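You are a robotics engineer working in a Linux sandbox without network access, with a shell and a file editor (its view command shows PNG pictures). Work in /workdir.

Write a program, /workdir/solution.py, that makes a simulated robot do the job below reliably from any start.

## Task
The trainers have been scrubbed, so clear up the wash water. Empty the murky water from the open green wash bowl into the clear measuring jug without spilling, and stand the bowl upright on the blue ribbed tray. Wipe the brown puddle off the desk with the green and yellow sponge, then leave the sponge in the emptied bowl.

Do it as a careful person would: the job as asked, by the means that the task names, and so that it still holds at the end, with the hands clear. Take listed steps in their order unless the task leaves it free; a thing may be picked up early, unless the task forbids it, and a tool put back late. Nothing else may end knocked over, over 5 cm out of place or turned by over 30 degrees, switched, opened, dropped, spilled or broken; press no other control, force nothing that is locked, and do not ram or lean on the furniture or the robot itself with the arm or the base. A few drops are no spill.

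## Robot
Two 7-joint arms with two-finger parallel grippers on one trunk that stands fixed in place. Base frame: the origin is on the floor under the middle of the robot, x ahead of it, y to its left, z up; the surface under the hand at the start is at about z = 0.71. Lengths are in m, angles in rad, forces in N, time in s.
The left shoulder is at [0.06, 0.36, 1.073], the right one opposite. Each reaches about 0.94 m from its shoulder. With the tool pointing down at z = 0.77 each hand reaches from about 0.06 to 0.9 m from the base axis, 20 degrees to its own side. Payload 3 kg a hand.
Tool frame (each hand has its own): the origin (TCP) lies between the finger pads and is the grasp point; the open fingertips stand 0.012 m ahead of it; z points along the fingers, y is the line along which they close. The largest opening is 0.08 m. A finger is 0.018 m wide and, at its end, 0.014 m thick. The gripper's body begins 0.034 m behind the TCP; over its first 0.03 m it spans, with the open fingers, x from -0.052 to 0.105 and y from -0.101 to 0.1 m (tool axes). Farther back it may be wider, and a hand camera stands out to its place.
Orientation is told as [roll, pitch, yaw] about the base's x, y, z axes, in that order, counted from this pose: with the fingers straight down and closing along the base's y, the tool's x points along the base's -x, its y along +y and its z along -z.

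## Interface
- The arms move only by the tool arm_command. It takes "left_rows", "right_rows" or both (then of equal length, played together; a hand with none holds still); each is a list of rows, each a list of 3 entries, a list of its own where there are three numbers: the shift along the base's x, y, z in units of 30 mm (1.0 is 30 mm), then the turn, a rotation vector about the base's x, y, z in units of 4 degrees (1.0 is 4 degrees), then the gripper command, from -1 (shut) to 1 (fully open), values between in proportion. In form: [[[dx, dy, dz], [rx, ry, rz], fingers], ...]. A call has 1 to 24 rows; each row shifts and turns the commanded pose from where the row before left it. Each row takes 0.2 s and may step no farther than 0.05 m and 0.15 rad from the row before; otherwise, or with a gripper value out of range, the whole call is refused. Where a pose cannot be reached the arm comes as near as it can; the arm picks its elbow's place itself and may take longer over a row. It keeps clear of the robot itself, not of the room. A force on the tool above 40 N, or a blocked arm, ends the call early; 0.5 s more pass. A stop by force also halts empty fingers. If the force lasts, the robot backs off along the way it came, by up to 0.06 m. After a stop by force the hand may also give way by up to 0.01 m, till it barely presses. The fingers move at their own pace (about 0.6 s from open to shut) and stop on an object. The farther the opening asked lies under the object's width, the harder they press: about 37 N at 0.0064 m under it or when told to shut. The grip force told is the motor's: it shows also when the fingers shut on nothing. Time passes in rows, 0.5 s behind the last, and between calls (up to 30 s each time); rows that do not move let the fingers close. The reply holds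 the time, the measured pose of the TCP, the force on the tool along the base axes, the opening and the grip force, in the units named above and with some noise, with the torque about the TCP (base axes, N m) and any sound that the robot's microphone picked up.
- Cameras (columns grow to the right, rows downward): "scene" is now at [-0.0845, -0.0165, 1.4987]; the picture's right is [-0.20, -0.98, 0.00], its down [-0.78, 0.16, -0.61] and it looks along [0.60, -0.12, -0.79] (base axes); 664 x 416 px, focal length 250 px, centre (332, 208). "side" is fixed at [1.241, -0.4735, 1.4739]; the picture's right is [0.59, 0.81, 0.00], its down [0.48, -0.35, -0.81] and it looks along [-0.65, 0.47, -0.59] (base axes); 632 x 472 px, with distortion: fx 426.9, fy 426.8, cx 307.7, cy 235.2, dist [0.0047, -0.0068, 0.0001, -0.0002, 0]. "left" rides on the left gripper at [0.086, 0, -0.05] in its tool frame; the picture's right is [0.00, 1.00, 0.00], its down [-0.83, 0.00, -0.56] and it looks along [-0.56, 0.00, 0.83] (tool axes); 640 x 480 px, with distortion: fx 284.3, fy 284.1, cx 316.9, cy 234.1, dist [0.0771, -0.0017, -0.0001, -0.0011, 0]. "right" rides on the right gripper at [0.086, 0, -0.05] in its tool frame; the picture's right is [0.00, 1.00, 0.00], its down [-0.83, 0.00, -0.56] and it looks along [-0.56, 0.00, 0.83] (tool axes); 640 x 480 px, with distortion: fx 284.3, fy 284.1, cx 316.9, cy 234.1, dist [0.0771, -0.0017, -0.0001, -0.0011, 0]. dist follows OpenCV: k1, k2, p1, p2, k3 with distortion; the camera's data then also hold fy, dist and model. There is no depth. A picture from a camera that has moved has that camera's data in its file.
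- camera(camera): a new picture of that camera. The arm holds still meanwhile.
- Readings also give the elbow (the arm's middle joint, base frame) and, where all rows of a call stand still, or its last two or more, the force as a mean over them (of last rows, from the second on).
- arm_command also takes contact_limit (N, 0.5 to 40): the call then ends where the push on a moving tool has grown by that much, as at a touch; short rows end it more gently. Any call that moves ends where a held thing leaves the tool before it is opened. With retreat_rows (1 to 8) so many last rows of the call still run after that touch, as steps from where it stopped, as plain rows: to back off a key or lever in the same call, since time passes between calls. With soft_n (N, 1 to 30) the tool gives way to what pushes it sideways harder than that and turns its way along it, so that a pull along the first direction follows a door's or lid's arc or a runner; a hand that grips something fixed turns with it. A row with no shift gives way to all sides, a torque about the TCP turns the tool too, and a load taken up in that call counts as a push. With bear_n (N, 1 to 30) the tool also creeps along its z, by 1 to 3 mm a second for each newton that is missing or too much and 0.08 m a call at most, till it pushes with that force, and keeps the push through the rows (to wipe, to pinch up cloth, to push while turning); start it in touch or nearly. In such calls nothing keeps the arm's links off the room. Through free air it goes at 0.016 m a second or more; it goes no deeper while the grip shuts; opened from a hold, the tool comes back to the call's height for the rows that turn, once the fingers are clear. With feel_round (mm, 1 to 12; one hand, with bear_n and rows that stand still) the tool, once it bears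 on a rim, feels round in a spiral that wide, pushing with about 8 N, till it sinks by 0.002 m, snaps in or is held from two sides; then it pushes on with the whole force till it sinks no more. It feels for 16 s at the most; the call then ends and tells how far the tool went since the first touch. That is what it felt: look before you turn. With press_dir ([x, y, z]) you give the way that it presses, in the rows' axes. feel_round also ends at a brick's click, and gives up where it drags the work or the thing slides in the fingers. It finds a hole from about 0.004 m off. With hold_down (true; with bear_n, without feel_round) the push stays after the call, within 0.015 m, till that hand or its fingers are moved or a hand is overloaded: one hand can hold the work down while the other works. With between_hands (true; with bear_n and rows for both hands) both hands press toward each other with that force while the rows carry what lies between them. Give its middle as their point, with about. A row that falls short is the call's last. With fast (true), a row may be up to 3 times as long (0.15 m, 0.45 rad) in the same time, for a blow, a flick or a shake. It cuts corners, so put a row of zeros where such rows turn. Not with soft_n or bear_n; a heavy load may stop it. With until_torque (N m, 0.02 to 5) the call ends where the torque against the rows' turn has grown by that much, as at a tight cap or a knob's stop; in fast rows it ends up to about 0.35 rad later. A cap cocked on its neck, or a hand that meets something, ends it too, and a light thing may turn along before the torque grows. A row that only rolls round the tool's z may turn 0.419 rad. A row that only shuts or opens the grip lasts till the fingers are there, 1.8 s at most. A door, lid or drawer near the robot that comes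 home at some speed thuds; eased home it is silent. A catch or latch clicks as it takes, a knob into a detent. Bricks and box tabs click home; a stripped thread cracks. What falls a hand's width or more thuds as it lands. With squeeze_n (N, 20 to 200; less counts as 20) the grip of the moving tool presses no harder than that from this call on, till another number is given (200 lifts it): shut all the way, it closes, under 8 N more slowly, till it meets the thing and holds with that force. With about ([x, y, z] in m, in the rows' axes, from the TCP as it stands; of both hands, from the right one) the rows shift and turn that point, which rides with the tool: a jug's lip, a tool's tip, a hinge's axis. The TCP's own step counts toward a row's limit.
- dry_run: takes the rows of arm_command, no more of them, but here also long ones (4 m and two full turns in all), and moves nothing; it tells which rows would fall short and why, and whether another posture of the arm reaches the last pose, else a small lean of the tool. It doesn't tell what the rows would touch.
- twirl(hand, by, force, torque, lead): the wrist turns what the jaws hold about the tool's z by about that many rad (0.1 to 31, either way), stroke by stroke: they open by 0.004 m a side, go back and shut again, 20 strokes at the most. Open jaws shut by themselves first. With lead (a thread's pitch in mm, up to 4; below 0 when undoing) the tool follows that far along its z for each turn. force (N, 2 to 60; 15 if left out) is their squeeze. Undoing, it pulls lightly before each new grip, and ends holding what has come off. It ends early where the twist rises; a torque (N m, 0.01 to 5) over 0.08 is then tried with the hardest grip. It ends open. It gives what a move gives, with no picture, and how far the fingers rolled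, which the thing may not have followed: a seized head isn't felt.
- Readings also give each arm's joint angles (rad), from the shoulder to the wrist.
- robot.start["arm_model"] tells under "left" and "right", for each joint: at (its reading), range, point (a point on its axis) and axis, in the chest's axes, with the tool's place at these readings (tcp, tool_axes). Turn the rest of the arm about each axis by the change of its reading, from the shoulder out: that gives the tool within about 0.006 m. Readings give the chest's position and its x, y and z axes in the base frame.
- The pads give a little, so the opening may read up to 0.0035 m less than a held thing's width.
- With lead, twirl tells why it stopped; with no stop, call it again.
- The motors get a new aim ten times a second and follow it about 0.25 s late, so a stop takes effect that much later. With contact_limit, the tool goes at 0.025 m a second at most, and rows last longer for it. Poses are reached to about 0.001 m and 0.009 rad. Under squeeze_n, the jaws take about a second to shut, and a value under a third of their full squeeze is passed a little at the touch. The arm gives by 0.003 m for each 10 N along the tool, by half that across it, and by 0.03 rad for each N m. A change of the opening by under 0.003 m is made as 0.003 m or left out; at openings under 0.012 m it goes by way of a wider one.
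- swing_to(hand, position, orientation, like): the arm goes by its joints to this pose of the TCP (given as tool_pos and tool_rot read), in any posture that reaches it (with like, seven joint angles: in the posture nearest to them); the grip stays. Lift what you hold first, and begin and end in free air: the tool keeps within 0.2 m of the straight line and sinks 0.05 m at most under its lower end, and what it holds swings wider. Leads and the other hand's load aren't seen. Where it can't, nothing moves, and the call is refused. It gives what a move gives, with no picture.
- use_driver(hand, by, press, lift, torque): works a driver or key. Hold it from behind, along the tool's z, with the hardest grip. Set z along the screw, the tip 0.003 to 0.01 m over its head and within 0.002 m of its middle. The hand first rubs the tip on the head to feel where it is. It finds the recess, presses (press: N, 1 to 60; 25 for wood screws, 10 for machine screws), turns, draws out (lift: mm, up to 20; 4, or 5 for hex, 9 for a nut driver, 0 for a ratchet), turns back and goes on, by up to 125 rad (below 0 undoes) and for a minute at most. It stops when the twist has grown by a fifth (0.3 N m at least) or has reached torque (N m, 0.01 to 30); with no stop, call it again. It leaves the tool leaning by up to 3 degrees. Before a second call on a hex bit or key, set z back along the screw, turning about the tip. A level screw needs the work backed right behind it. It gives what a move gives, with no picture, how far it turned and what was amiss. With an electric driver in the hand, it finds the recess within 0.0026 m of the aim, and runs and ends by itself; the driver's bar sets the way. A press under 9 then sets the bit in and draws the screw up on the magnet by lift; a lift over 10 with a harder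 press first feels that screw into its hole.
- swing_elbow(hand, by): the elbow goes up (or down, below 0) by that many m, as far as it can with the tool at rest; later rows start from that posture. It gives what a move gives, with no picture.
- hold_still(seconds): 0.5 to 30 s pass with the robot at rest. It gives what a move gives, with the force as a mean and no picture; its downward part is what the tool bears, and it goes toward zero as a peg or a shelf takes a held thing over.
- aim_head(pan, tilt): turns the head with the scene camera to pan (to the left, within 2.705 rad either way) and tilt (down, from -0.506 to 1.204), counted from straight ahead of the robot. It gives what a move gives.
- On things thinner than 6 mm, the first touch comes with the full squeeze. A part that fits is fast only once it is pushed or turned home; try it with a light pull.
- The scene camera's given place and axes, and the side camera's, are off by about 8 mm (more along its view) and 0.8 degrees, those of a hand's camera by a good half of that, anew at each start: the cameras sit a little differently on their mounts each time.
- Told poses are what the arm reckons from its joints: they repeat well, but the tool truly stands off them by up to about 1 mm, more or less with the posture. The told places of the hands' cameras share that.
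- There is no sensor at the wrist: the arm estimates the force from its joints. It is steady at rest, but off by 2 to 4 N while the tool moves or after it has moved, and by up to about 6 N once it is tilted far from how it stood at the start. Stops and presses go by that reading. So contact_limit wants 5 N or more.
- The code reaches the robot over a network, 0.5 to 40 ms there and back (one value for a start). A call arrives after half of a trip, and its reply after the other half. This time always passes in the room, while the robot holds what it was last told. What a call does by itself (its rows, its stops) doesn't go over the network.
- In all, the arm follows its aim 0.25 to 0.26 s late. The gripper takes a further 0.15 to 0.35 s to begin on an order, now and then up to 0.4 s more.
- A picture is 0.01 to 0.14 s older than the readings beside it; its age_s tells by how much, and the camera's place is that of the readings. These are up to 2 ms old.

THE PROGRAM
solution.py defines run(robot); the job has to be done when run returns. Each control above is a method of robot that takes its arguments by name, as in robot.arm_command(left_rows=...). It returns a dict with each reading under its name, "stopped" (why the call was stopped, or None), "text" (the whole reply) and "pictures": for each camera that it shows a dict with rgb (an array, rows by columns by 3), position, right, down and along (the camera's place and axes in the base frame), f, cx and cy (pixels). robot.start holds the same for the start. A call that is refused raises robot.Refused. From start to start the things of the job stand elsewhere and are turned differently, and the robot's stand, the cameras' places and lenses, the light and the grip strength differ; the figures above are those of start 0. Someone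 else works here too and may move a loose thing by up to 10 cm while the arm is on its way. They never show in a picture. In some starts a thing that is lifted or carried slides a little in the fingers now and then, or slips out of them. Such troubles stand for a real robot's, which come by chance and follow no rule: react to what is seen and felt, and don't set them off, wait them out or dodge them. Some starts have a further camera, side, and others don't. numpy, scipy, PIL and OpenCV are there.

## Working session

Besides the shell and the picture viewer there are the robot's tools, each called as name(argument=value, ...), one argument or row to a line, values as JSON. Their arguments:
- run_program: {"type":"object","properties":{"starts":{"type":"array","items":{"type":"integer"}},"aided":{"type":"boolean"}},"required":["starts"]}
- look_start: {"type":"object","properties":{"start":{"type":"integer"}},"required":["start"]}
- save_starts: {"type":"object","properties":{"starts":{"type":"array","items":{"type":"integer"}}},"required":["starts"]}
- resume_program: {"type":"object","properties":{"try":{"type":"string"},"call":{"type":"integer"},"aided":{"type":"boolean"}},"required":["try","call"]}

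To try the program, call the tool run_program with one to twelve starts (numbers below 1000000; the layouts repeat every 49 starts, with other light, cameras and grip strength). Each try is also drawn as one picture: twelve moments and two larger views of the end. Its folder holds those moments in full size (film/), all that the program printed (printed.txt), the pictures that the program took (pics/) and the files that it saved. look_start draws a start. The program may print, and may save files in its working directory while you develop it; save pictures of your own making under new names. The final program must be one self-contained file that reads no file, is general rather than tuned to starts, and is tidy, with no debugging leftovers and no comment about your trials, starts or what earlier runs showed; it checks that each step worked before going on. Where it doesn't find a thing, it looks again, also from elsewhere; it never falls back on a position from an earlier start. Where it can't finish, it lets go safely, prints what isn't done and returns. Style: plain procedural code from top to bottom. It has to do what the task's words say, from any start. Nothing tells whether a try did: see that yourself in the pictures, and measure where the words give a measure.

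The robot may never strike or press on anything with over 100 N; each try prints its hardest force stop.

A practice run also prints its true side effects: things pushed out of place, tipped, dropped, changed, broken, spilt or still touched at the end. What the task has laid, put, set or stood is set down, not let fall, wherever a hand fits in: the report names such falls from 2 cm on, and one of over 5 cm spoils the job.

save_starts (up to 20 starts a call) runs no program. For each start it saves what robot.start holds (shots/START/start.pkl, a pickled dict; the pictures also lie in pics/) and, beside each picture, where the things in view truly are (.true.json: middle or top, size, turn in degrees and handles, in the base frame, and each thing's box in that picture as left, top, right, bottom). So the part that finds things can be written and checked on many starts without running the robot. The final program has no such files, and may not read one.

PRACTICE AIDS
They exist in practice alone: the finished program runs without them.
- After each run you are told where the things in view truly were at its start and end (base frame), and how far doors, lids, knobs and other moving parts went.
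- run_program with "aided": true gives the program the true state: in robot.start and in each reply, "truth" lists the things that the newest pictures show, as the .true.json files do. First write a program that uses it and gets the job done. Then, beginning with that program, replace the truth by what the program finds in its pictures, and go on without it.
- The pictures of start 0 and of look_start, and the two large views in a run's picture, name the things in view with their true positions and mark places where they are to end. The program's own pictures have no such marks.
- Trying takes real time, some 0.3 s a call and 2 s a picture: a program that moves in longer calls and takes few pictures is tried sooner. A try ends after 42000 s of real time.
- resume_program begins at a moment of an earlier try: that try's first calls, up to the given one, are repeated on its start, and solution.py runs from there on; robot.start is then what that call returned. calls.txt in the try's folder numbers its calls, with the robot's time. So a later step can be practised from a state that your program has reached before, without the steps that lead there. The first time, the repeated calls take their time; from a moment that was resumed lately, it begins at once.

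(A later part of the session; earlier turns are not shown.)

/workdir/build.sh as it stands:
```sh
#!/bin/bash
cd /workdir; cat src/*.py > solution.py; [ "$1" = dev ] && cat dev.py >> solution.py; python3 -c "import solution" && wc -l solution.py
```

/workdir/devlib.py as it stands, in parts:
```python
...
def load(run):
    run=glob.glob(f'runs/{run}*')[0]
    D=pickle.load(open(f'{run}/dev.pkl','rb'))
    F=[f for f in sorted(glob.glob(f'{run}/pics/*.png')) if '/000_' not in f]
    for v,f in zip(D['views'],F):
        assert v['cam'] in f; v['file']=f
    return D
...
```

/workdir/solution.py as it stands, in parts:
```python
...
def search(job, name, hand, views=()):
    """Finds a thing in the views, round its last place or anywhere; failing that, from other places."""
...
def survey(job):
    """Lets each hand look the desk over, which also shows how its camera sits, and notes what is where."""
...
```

run_program(
  starts=[120,124,152,150],
  aided=true,
)

```text
start 120: the program ran to its end; ended at 204 s after 121 calls; force stops 0; side effects: none; picture: runs/027_start120/film.png
truly, at the start (base frame, m): wash bowl middle [0.846, 0.299, 0.755], turned 10.0 degrees; measuring jug middle [0.503, 0.107, 0.782], turned 173.0 degrees; drying tray top [0.37, -0.15, 0.717], turned -90.0 degrees; sponge middle [0.651, -0.384, 0.726]; lamp head middle [0.978, 0.164, 1.054], turned to 0.1 degrees (shut 0.0, open 30.0); lamp switch middle [1.028, 0.186, 1.127], turned to 60.0 degrees (shut 0.0, open 60.0)
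truly, at the end (base frame, m): wash bowl middle [0.37, -0.149, 0.762], turned -139.0 degrees; measuring jug middle [0.503, 0.107, 0.782], turned 173.0 degrees; drying tray top [0.37, -0.15, 0.717], turned -90.0 degrees; sponge middle [0.371, -0.149, 0.742]; black tin lid middle [0.508, -0.385, 0.727], turned -90.0 degrees; nail brush middle [0.51, -0.495, 0.727], turned -102.0 degrees; black polish tin middle [0.508, -0.385, 0.719], turned -90.0 degrees
truly, parts that move: lamp head turns from 0 (shut) to 30 (open) degrees: 0.1 at the start, 0.1 to 0.1 on the way, 0.1 at the end; lamp switch turns from 0 (shut) to 60 (open) degrees: 60 at the start, 60 to 60 on the way, 60 at the end; left desk drawer slides from 0 (shut) to 260 (open) mm: 0 at the start, 0 to 0 on the way, 0 at the end; right desk drawer slides from 0 (shut) to 260 (open) mm: 0 at the start, 0 to 0 on the way, 0 at the end; insole ball turns from -50 (shut) to 65 (open) degrees: -0 at the start, -0 to -0 on the way, -0 at the end; insole ball turns from -50 (shut) to 65 (open) degrees: -0 at the start, -0 to -0 on the way, -0 at the end

start 124: the program ran to its end; ended at 199 s after 118 calls; force stops 0; side effects: none; picture: runs/027_start124/film.png
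truly, at the start (base frame, m): wash bowl middle [0.716, 0.396, 0.755], turned -78.0 degrees; measuring jug middle [0.69, 0.12, 0.782], turned -27.0 degrees; drying tray top [0.37, -0.05, 0.717], turned -90.0 degrees; sponge middle [0.618, -0.26, 0.726]; lamp head middle [0.978, 0.264, 1.054], turned to 0.1 degrees (shut 0.0, open 30.0); black tin lid middle [0.508, -0.285, 0.727], turned -90.0 degrees
truly, at the end (base frame, m): wash bowl middle [0.37, -0.049, 0.762], turned 174.0 degrees; measuring jug middle [0.69, 0.12, 0.782], turned -27.0 degrees; drying tray top [0.37, -0.05, 0.717], turned -90.0 degrees; sponge middle [0.371, -0.048, 0.741]; nail brush middle [0.51, -0.395, 0.727], turned -102.0 degrees; black tin lid middle [0.508, -0.285, 0.727], turned -90.0 degrees
truly, parts that move: lamp head turns from 0 (shut) to 30 (open) degrees: 0.1 at the start, 0.1 to 0.1 on the way, 0.1 at the end; left desk drawer slides from 0 (shut) to 260 (open) mm: 0 at the start, 0 to 0 on the way, 0 at the end; lamp switch turns from 0 (shut) to 60 (open) degrees: 60 at the start, 60 to 60 on the way, 60 at the end; insole ball turns from -50 (shut) to 65 (open) degrees: -0 at the start, -0 to -0 on the way, -0 at the end; insole ball turns from -50 (shut) to 65 (open) degrees: -0 at the start, -0 to -0 on the way, -0 at the end; right desk drawer slides from 0 (shut) to 260 (open) mm: 0 at the start, 0 to 0 on the way, 0 at the end

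start 152: the program ran to its end; ended at 204 s after 118 calls; force stops 0; side effects: none; picture: runs/027_start152/film.png
truly, at the start (base frame, m): wash bowl middle [0.715, 0.189, 0.755], turned -23.0 degrees; measuring jug middle [0.472, 0.295, 0.782], turned 88.0 degrees; drying tray top [0.391, 0.001, 0.717], turned 6.0 degrees; sponge middle [0.669, -0.333, 0.726]; black tin lid middle [0.558, -0.335, 0.727], turned -90.0 degrees; black polish tin middle [0.558, -0.335, 0.719], turned -90.0 degrees
truly, at the end (base frame, m): wash bowl middle [0.394, 0.002, 0.762], turned -99.0 degrees; measuring jug middle [0.472, 0.295, 0.782], turned 88.0 degrees; drying tray top [0.391, 0.001, 0.717], turned 6.0 degrees; sponge middle [0.396, 0.001, 0.741]; nail brush middle [0.56, -0.445, 0.727], turned -102.0 degrees
truly, parts that move: left desk drawer slides from 0 (shut) to 260 (open) mm: 0 at the start, 0 to 0 on the way, 0 at the end; lamp head turns from 0 (shut) to 30 (open) degrees: 0.1 at the start, 0.1 to 0.1 on the way, 0.1 at the end; lamp switch turns from 0 (shut) to 60 (open) degrees: 60 at the start, 60 to 60 on the way, 60 at the end; right desk drawer slides from 0 (shut) to 260 (open) mm: 0 at the start, 0 to 0 on the way, 0 at the end; insole ball turns from -50 (shut) to 65 (open) degrees: -0 at the start, -0 to -0 on the way, -0 at the end

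start 150: the program ran to its end; ended at 209 s after 119 calls; force stops 0; side effects: none; picture: runs/027_start150/film.png
truly, at the start (base frame, m): wash bowl middle [0.767, 0.303, 0.755], turned -173.0 degrees; measuring jug middle [0.492, 0.28, 0.782], turned -49.0 degrees; drying tray top [0.352, -0.051, 0.717], turned -92.0 degrees; sponge middle [0.66, -0.399, 0.726]
truly, at the end (base frame, m): wash bowl middle [0.351, -0.052, 0.762], turned 45.0 degrees; measuring jug middle [0.492, 0.28, 0.782], turned -49.0 degrees; drying tray top [0.352, -0.051, 0.717], turned -92.0 degrees; sponge middle [0.351, -0.052, 0.742]; nail brush middle [0.51, -0.445, 0.727], turned -102.0 degrees; black tin lid middle [0.508, -0.335, 0.727], turned -90.0 degrees; black polish tin middle [0.508, -0.335, 0.719], turned -90.0 degrees
truly, parts that move: lamp head turns from 0 (shut) to 30 (open) degrees: 0.1 at the start, 0.1 to 0.1 on the way, 0.1 at the end; left desk drawer slides from 0 (shut) to 260 (open) mm: 0 at the start, 0 to 0 on the way, 0 at the end; right desk drawer slides from 0 (shut) to 260 (open) mm: 0 at the start, 0 to 0 on the way, 0 at the end; insole ball turns from -50 (shut) to 65 (open) degrees: -0 at the start, -0 to -0 on the way, -0 at the end; insole ball turns from -50 (shut) to 65 (open) degrees: -0 at the start, -0 to -0 on the way, -0 at the end
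```

```bash
cd /workdir; cat > mkresume.py <<'E'
import sys,pickle,base64,re,glob,os,numpy as np
run=glob.glob(f'runs/{sys.argv[1]}*')[0]
J=pickle.load(open(run+'/dev.pkl','rb'))['job']; L=open(run+'/log.txt').read()
keep={k:J[k] for k in('mount','gains','clutter','puddle','head offset','jug','tray')}
for n in('bowl','sponge'):
    d=eval(re.search(rf" find {n} 12 (\{{.*\}})",L).group(1)); d['at']=np.array(d['at']); keep[n]=d
os.system('./build.sh dev')
open('solution.py','a').write(f"\nimport base64\ndef survey(job):\n    _JOB['job']=job; job.update(_pk.loads(base64.b64decode({base64.b64encode(pickle.dumps(keep))!r})))\n")
E
python3 mkresume.py 027_start120; sed -n 33,37p runs/024_start120/calls.txt; sed -n 33,37p runs/023_start124/calls.txt
```

```text
1306 solution.py
33 48.4 s arm_command
34 51.7 s arm_command
35 55.9 s camera
36 63.7 s arm_command
37 65.0 s arm_command
33 48.1 s arm_command
34 51.5 s arm_command
35 55.9 s camera
36 63.4 s arm_command
37 64.7 s arm_command
```

resume_program(
  try="024_start120",
  call=35,
  aided=true,
)

```text
start 120: the program ran to its end; ended at 238 s after 108 calls; force stops 0; side effects: none; picture: runs/028_start120/film.png
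truly, at the start (base frame, m): wash bowl middle [0.846, 0.299, 0.755], turned 10.0 degrees; measuring jug middle [0.503, 0.107, 0.782], turned 173.0 degrees; drying tray top [0.37, -0.15, 0.717], turned -90.0 degrees; sponge middle [0.651, -0.384, 0.726]; lamp head middle [0.978, 0.164, 1.054], turned to 0.1 degrees (shut 0.0, open 30.0); lamp switch middle [1.028, 0.186, 1.127], turned to 60.0 degrees (shut 0.0, open 60.0)
truly, at the end (base frame, m): wash bowl middle [0.372, -0.147, 0.762], turned -174.0 degrees; measuring jug middle [0.503, 0.107, 0.782], turned 173.0 degrees; drying tray top [0.37, -0.15, 0.717], turned -90.0 degrees; sponge middle [0.372, -0.147, 0.742]; black tin lid middle [0.508, -0.385, 0.727], turned -90.0 degrees; nail brush middle [0.51, -0.495, 0.727], turned -102.0 degrees; black polish tin middle [0.508, -0.385, 0.719], turned -90.0 degrees
truly, parts that move: lamp head turns from 0 (shut) to 30 (open) degrees: 0.1 at the start, 0.1 to 0.1 on the way, 0.1 at the end; lamp switch turns from 0 (shut) to 60 (open) degrees: 60 at the start, 60 to 60 on the way, 60 at the end; left desk drawer slides from 0 (shut) to 260 (open) mm: 0 at the start, 0 to 0 on the way, 0 at the end; right desk drawer slides from 0 (shut) to 260 (open) mm: 0 at the start, 0 to 0 on the way, 0 at the end; insole ball turns from -50 (shut) to 65 (open) degrees: -0 at the start, -0 to -0 on the way, -0 at the end; insole ball turns from -50 (shut) to 65 (open) degrees: -0 at the start, -0 to -0 on the way, -0 at the end
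The bowl slid in the fingers; water may have been spilt
```

```bash
cd /workdir; grep -v "^ extend\|rim score\|oblong score\|views_from" runs/028_start120/log.txt | sed 's/|  jug.*//; s/ q \[[^]]*\]//' | cut -c1-190 | awk '/lift_bowl/{p=1} /look_again/{if(p)exit} p'; python3 mkresume.py 027_start124
```

```text
LOOK 2 left lift_bowl 73.2 | bowl [0.844, 0.302, 0.755] 0 9.0 
  play left 3  t 74.3 [0.822, 0.3726, 0.8073] [-12.0, 0.0, 18.0] F [0.8, -0.2, 1.8] T [-0.1, 0.04, 0.35] w 0.0028 38.0  
LOOK 3 left lift_bowl 74.3 | bowl [0.844, 0.294, 0.755] 0 -8.0 
 slide_in_fingers slide 36 roll -8.0
  play left 22 {'contact_limit': 6} t 75.9 [0.821, 0.3712, 0.8075] [-12.0, 0.0, 18.0] F [0.4, -0.9, -0.3] T [0.06, 0.01, 0.3] w 0.0028 37.8 stopped in row 3 (left hand): the force on the too
  play left 5  t 77.8 [0.8211, 0.3711, 0.8072] [-13.0, 0.0, 18.0] F [0.8, -0.9, 0.9] T [-0.15, 0.03, 0.32] w 0.0479 0.0  
  play left 6  t 79.5 [0.8162, 0.388, 0.8858] [-13.0, 0.0, 18.0] F [-0.2, -1.1, -0.6] T [-0.06, 0.1, -0.08] w 0.0479 0.0  
  play left 3  t 80.6 [0.8178, 0.3878, 0.8533] [-13.0, 0.0, 18.0] F [0.0, -0.4, 0.6] T [0.04, -0.05, 0.12] w 0.0479 0.0  
  play left 6  t 82.3 [0.8122, 0.4071, 0.9405] [-13.0, 0.0, 18.0] F [0.2, -0.2, 0.1] T [0.01, 0.05, 0.04] w 0.0479 0.0  
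1306 solution.py
```

resume_program(
  try="023_start124",
  call=35,
  aided=true,
)

```text
start 124: the program ran to its end; ended at 165 s after 69 calls; force stops 0; side effects: spilled 182 ml or g; sponge was laid on the spill, not wiped over it; something was spilt; picture: runs/029_start124/film.png
truly, at the start (base frame, m): wash bowl middle [0.716, 0.396, 0.755], turned -78.0 degrees; measuring jug middle [0.69, 0.12, 0.782], turned -27.0 degrees; drying tray top [0.37, -0.05, 0.717], turned -90.0 degrees; sponge middle [0.618, -0.26, 0.726]; lamp head middle [0.978, 0.264, 1.054], turned to 0.1 degrees (shut 0.0, open 30.0); black tin lid middle [0.508, -0.285, 0.727], turned -90.0 degrees
truly, at the end (base frame, m): wash bowl middle [0.723, 0.386, 0.755], turned -83.0 degrees; measuring jug middle [0.69, 0.12, 0.782], turned -27.0 degrees; drying tray top [0.37, -0.05, 0.717], turned -90.0 degrees; sponge middle [0.618, -0.26, 0.726]; lamp head middle [0.978, 0.264, 1.054], turned to 0.1 degrees (shut 0.0, open 30.0); left trainer middle [0.96, 0.191, 0.763], turned 1.0 degrees; lamp switch middle [1.028, 0.285, 1.127], turned to 60.0 degrees (shut 0.0, open 60.0); nail brush middle [0.51, -0.395, 0.727], turned -102.0 degrees; desk lamp middle [1.104, 0.323, 0.909], turned -90.0 degrees
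truly, parts that move: lamp head turns from 0 (shut) to 30 (open) degrees: 0.1 at the start, 0.1 to 0.1 on the way, 0.1 at the end; left desk drawer slides from 0 (shut) to 260 (open) mm: 0 at the start, 0 to 0 on the way, 0 at the end; lamp switch turns from 0 (shut) to 60 (open) degrees: 60 at the start, 60 to 60 on the way, 60 at the end; insole ball turns from -50 (shut) to 65 (open) degrees: -0 at the start, -0 to -0 on the way, -0 at the end; insole ball turns from -50 (shut) to 65 (open) degrees: -0 at the start, -0 to -0 on the way, -0 at the end
The bowl slid in the fingers; water may have been spilt
Not done: standing the bowl on the tray, wiping up the puddle, leaving the sponge in the bowl; the tray is out of reach
```

```bash
cd /workdir; grep -v "rim score\|oblong score\|views_from" runs/029_start124/log.txt | sed 's/|  jug.*//' | cut -c1-250 | awk '/lift_bowl/{p=1} p' | head -90
```

```text
LOOK 2 left lift_bowl 73.2 | bowl [0.716, 0.396, 0.755] 0 -78.0 
  play left 3  t 74.4 [0.7229, 0.4714, 0.8059] [-13.0, -0.0, -6.0] F [0.3, 1.4, 0.8] T [-0.23, -0.08, 0.11] w 0.004 44.2 q [-0.37, 0.78, 0.19, 1.64, 0.11, 0.81, -0.41]  
LOOK 3 left lift_bowl 74.4 | bowl [0.714, 0.39, 0.755] 0 -79.0 
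 slide_in_fingers slide 29 roll -2.0
  play left 22 {'contact_limit': 6} t 76.1 [0.7227, 0.4722, 0.8061] [-13.0, 0.0, -6.0] F [-0.5, 0.9, 0.4] T [-0.22, -0.09, 0.18] w 0.004 44.2 q [-0.37, 0.78, 0.19, 1.64, 0.11, 0.82, -0.41] stopped in row 4 (left hand): the force on the tool changed b
  play left 5  t 78.0 [0.7226, 0.4712, 0.8048] [-12.0, 0.0, -6.0] F [-1.2, 1.2, 1.6] T [-0.09, -0.18, 0.09] w 0.048 0.0 q [-0.36, 0.78, 0.18, 1.64, 0.1, 0.81, -0.41]  
  play left 6  t 79.7 [0.7248, 0.4883, 0.883] [-12.0, 0.0, -6.0] F [-2.1, 2.5, -0.5] T [-0.31, -0.22, 0.13] w 0.048 0.0 q [-0.39, 0.65, 0.18, 1.62, 0.11, 0.95, -0.41]  
  play left 3  t 80.8 [0.7248, 0.4884, 0.854] [-13.0, 0.0, -6.0] F [-1.7, 2.9, 0.7] T [-0.19, -0.1, 0.11] w 0.048 0.2 q [-0.39, 0.7, 0.18, 1.62, 0.12, 0.91, -0.42]  
  play left 6  t 82.5 [0.7275, 0.5087, 0.9404] [-13.0, -0.0, -6.0] F [-1.5, 1.7, 0.8] T [-0.13, -0.21, -0.09] w 0.048 0.1 q [-0.42, 0.6, 0.18, 1.55, 0.13, 1.08, -0.43]  
== look_again 82.5
 extend 1 0.0s 1.42 [-0.28 -0.42  0.33  2.33  0.15  0.96 -0.03]
  play left 14  t 85.8 [0.5402, 0.3199, 1.1602] [-0.0, -14.0, -0.0] F [0.0, 1.8, 1.8] T [-0.04, 0.08, -0.18] w 0.08 0.0 q [-0.26, -0.41, 0.31, 2.32, 0.14, 0.97, -0.03]  
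 extend 1 0.0s 0.21 [-0.25 -0.35  0.4   2.2   0.11  1.    0.1 ]
  play left 3  t 87.2 [0.5603, 0.2667, 1.1802] [0.0, -15.0, 0.0] F [0.2, 2.9, 0.1] T [-0.21, 0.11, -0.16] w 0.08 0.0 q [-0.25, -0.35, 0.4, 2.21, 0.11, 1.0, 0.11]  
 extend 1 0.0s 0.54 [-0.24 -0.24  0.39  2.09  0.12  1.51  0.11]
  play left 7  t 89.1 [0.4898, 0.2676, 1.1399] [0.0, 14.0, -0.0] F [0.3, 1.7, 0.7] T [0.0, 0.03, 0.15] w 0.08 0.1 q [-0.23, -0.23, 0.39, 2.09, 0.12, 1.51, 0.11]  
 extend 1 0.0s 0.21 [-0.26 -0.33  0.31  2.21  0.11  1.49 -0.  ]
  play left 3  t 90.3 [0.4649, 0.3197, 1.1301] [-0.0, 14.0, -0.0] F [0.6, -0.4, 0.3] T [0.1, 0.04, -0.01] w 0.08 0.2 q [-0.3, -0.34, 0.35, 2.22, 0.12, 1.48, -0.02]  
 extend 1 0.0s 1.09 [-0.22 -0.62  0.05  2.45  0.03  1.3  -0.98]
  play left 10  t 92.8 [0.4193, 0.4198, 1.15] [0.0, 0.0, -45.0] F [-1.1, 2.5, -0.6] T [-0.18, -0.19, 0.03] w 0.08 0.2 q [-0.21, -0.62, 0.04, 2.46, 0.02, 1.3, -0.97]  
 find bowl 4 {'at': [0.7141, 0.3914]}
 find jug 4 {'at': [0.6762, 0.1265]}
 extend 22 0.0s 2.0 [-0.25  0.77  0.06  1.74  0.3   0.68 -0.34]
 extend 30 0.1s 2.45 [-0.24  0.46  0.03  1.75  0.26  0.98 -0.26]
 extend 600 1.3s 2.99 [-0.12  0.35  0.16  1.92  0.23  0.88 -0.13]
 extend 60 0.2s 5.53 [ 0.91  0.76 -0.27  1.48 -1.2   1.73  0.65]
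 extend 19 0.0s 1.85 [-0.05  0.58 -0.    2.21 -0.26  0.13 -1.16]
 extend 30 0.1s 2.47 [-0.15  0.17  0.13  2.25 -0.13  0.5  -1.28]
 extend 600 1.4s 4.24 [ 0.11  0.15 -0.05  2.23  0.34  0.7  -3.  ]
 extend 60 0.2s 7.77 [ 0.73  1.07 -0.07  0.92 -1.18  2.16 -2.62]
  play left 15  t 100.7 [0.726, 0.5042, 0.941] [-13.0, 0.0, -6.0] F [-1.6, 0.6, 0.9] T [0.01, -0.15, 0.21] w 0.048 0.1 q [-0.26, 0.59, 0.0, 1.56, 0.23, 1.1, -0.48]  
  play left 4  t 102.0 [0.7241, 0.4837, 0.8539] [-13.0, -0.0, -6.0] F [-1.3, 1.7, 1.7] T [-0.07, -0.06, 0.06] w 0.048 0.0 q [-0.24, 0.69, 0.02, 1.62, 0.26, 0.92, -0.5]  
LOOK 8 left take_bowl 102.0 | bowl [0.714, 0.391, 0.755] 0 -79.0 
 find bowl 1 {'at': [0.7138, 0.3919]}
LOOK 9 scene seen_by_head 102.0 | bowl [0.714, 0.391, 0.755] 0 -79.0 
 find jug 1 {'at': [0.6744, 0.1356]}
  play left 3  t 103.1 [0.7229, 0.4764, 0.8188] [-13.0, -0.0, -6.0] F [-1.6, 2.0, 1.7] T [-0.15, -0.15, 0.14] w 0.048 0.0 q [-0.24, 0.74, 0.03, 1.63, 0.26, 0.86, -0.52]  
  play left 23 {'contact_limit': 6} t 108.2 [0.7199, 0.4671, 0.7758] [-13.0, -0.0, -6.0] F [-0.8, 1.7, 0.3] T [-0.06, 0.03, 0.14] w 0.048 0.0 q [-0.23, 0.82, 0.04, 1.63, 0.27, 0.78, -0.52]  
  play left 5  t 110.1 [0.7204, 0.4672, 0.7761] [-14.0, 0.0, -6.0] F [-0.5, -1.2, 2.3] T [-0.52, 0.17, 0.26] w 0.0043 43.9 q [-0.24, 0.82, 0.04, 1.62, 0.27, 0.8, -0.52]  
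LOOK 10 left lift_bowl 110.1 | bowl [0.712, 0.393, 0.755] 0 -81.0 
  play left 3  t 111.2 [0.7218, 0.4673, 0.8049] [-12.0, -0.0, -6.0] F [-0.6, 2.0, -5.7] T [0.13, -0.13, -0.07] w 0.004 44.3 q [-0.22, 0.76, 0.02, 1.65, 0.25, 0.81, -0.49]  
LOOK 11 left lift_bowl 111.2 | bowl [0.714, 0.394, 0.78] 3 -81.0 
 slide_in_fingers slide 0 roll 0.0
  play left 3  t 112.8 [0.7221, 0.4667, 0.8328] [-13.0, 0.0, -6.0] F [-0.8, 1.4, -6.7] T [0.25, -0.08, -0.08] w 0.004 43.6 q [-0.23, 0.71, 0.03, 1.65, 0.26, 0.87, -0.49]  
LOOK 12 left lift_bowl 112.8 | bowl [0.714, 0.392, 0.81] 1 -81.0 
 slide_in_fingers slide 0 roll 0.0
  play left 3  t 114.3 [0.7209, 0.4666, 0.8583] [-13.0, 0.0, -6.0] F [0.1, 1.3, -6.4] T [0.21, -0.01, -0.19] w 0.004 43.5 q [-0.23, 0.66, 0.03, 1.66, 0.25, 0.91, -0.48]  
LOOK 13 left lift_bowl 114.3 | bowl [0.713, 0.392, 0.835] 1 -81.0 
 slide_in_fingers slide 2 roll 1.0
  play left 3  t 115.8 [0.7218, 0.4667, 0.8857] [-13.0, 0.0, -6.0] F [-2.4, 0.5, -4.4] T [0.46, -0.35, 0.01] w 0.004 43.6 q [-0.23, 0.62, 0.03, 1.65, 0.25, 0.96, -0.46]  
LOOK 14 left lift_bowl 115.8 | bowl [0.714, 0.392, 0.863] 1 -81.0 
 slide_in_fingers slide 0 roll 0.0
  play left 3  t 117.3 [0.7222, 0.4664, 0.9156] [-13.0, 0.0, -6.0] F [-2.9, 1.6, -5.6] T [0.23, -0.28, 0.09] w 0.004 44.3 q [-0.23, 0.58, 0.03, 1.65, 0.24, 1.0, -0.44]  
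LOOK 15 left lift_bowl 117.3 | bowl [0.715, 0.392, 0.893] 1 -80.0 
 slide_in_fingers slide 0 roll 0.0
  play left 4  t 119.1 [0.7212, 0.4663, 0.9534] [-13.0, -0.0, -6.0] F [-2.9, 1.1, -5.9] T [0.21, -0.35, 0.02] w 0.004 43.9 q [-0.23, 0.52, 0.02, 1.63, 0.23, 1.07, -0.44]  
LOOK 16 left lift_bowl 119.1 | bowl [0.713, 0.392, 0.93] 2 -81.0 
 slide_in_fingers slide 0 roll 0.0
== pour 119.1
 extend 39 0.1s 0.52 [-0.06  0.58  0.12  1.54  0.17  1.1  -0.41]
 extend 13 0.0s 3.03 [ 0.91  0.76 -0.27  1.48 -1.2   1.73  0.65]
  play left 17  t 123.5 [0.7444, 0.3044, 0.952] [-13.0, 0.0, -20.0] F [-1.2, 2.4, -4.1] T [0.09, -0.13, 0.0] w 0.0037 44.1 q [-0.06, 0.59, 0.12, 1.54, 0.17, 1.1, -0.4]  
LOOK 17 scene seen_by_head 123.5 | bowl [0.717, 0.234, 0.927] 2 -98.0 
 find jug 1 {'at': [0.6749, 0.135]}
LOOK 18 left line_up_with_jug 123.5 | bowl [0.717, 0.234, 0.927] 2 -98.0 
 slide_in_fingers slide 3 roll -1.0
  play left 6  t 125.7 [0.7269, 0.2576, 0.9333] [-13.0, 0.0, -21.0] F [-1.7, 2.4, -4.3] T [0.12, -0.11, 0.04] w 0.0037 43.9 q [-0.02, 0.56, 0.14, 1.63, 0.18, 1.02, -0.35]  
  play left 10  t 128.2 [0.7256, 0.2558, 0.9752] [9.0, -0.0, -21.0] F [0.2, 1.7, -3.9] T [0.14, -0.02, -0.11] w 0.0037 44.0 q [0.18, 0.46, 0.0, 1.7, -0.19, 0.97, -0.07]  
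LOOK 19 scene seen_by_head 128.2 | bowl [0.703, 0.2, 0.924] 23 -98.0 
 find jug 1 {'at': [0.6744, 0.1334]}
LOOK 20 left line_up_with_jug 128.2 | bowl [0.704, 0.199, 0.924] 23 -98.0 
 slide_in_fingers slide 5 roll -2.0
  play left 3  t 129.8 [0.7254, 0.2541, 0.9802] [9.0, 2.0, -20.0] F [-0.6, 2.0, -4.0] T [0.21, -0.14, -0.24] w 0.0037 43.5 q [0.19, 0.47, 0.0, 1.65, -0.19, 1.04, -0.06]  
  play left 24  t 135.1 [0.6773, 0.1258, 1.0268] [83.0, 0.0, -19.0] F [4.6, 4.1, 5.4] T [-0.4, 0.26, 0.13] w 0.0031 43.9 q [0.85, 0.73, -0.22, 1.48, -1.15, 1.71, 0.64]  
  play left 3  t 136.2 [0.6719, 0.1114, 1.0265] [89.0, 0.0, -19.0] F [4.8, 2.7, 5.5] T [-0.35, 0.22, 0.18] w 0.0031 43.8 q [0.89, 0.78, -0.24, 1.43, -1.19, 1.78, 0.64]  
  play left 24  t 144.0 [0.7274, 0.2595, 0.9398] [-14.0, 2.0, -21.0] F [-1.1, 3.7, 3.3] T [-0.31, 0.21, 0.08] w 0.0031 44.5 q [-0.01, 0.58, 0.13, 1.58, 0.17, 1.09, -0.34]  
  play left 4  t 145.3 [0.744, 0.304, 0.9504] [-12.0, 0.0, -21.0] F [-0.2, 1.8, -2.2] T [-0.13, 0.01, 0.03] w 0.0031 44.3 q [-0.06, 0.58, 0.12, 1.54, 0.16, 1.09, -0.4]  
LOOK 21 left pour 145.3 | bowl [0.72, 0.229, 0.911] 7 -100.0 
 slide_in_fingers slide 17 roll -6.0
 water 0.00
== stand_bowl 145.3
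 extend 0 0.0s
== put_back 145.3
  play left 8  t 148.0 [0.7436, 0.3036, 1.0302] [-12.0, 0.0, -21.0] F [-1.6, 1.4, -1.6] T [-0.02, -0.12, -0.01] w 0.0031 44.3 q [-0.06, 0.51, 0.12, 1.45, 0.16, 1.26, -0.37]  
  play left 7  t 149.9 [0.7447, 0.3046, 1.0297] [-13.0, -0.0, -6.0] F [-1.4, 0.2, -0.6] T [0.06, -0.06, -0.02] w 0.0031 44.3 q [-0.04, 0.47, 0.09, 1.52, 0.2, 1.16, -0.16]  
  play left 18  t 154.0 [0.7218, 0.4665, 0.9526] [-13.0, 0.0, -6.0] F [-1.8, 1.8, -1.1] T [-0.13, -0.15, 0.11] w 0.0031 44.0 q [-0.23, 0.53, 0.02, 1.62, 0.23, 1.08, -0.43]  
  play left 4  t 155.3 [0.7221, 0.4661, 0.916] [-13.0, 0.0, -6.0] F [-3.1, 2.5, 0.4] T [-0.08, -0.21, 0.26] w 0.0031 44.2 q [-0.23, 0.58, 0.03, 1.64, 0.24, 1.01, -0.45]  
  play left 3  t 156.4 [0.7218, 0.4671, 0.8853] [-13.0, 0.0, -6.0] F [-1.0, 1.3, -1.4] T [-0.16, -0.11, 0.09] w 0.0031 44.1 q [-0.23, 0.62, 0.03, 1.65, 0.24, 0.95, -0.45]  
  play left 8  t 158.5 [0.7213, 0.4667, 0.8064] [-13.0, -0.0, -6.0] F [-1.9, -0.7, -1.3] T [0.16, -0.19, 0.14] w 0.0031 44.1 q [-0.24, 0.76, 0.04, 1.65, 0.26, 0.82, -0.5]  
  play left 3  t 159.6 [0.7219, 0.4662, 0.7974] [-13.0, 0.0, -6.0] F [-0.9, 0.3, 3.5] T [-0.08, 0.23, 0.18] w 0.0031 43.9 q [-0.24, 0.78, 0.04, 1.63, 0.26, 0.82, -0.5]  
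```

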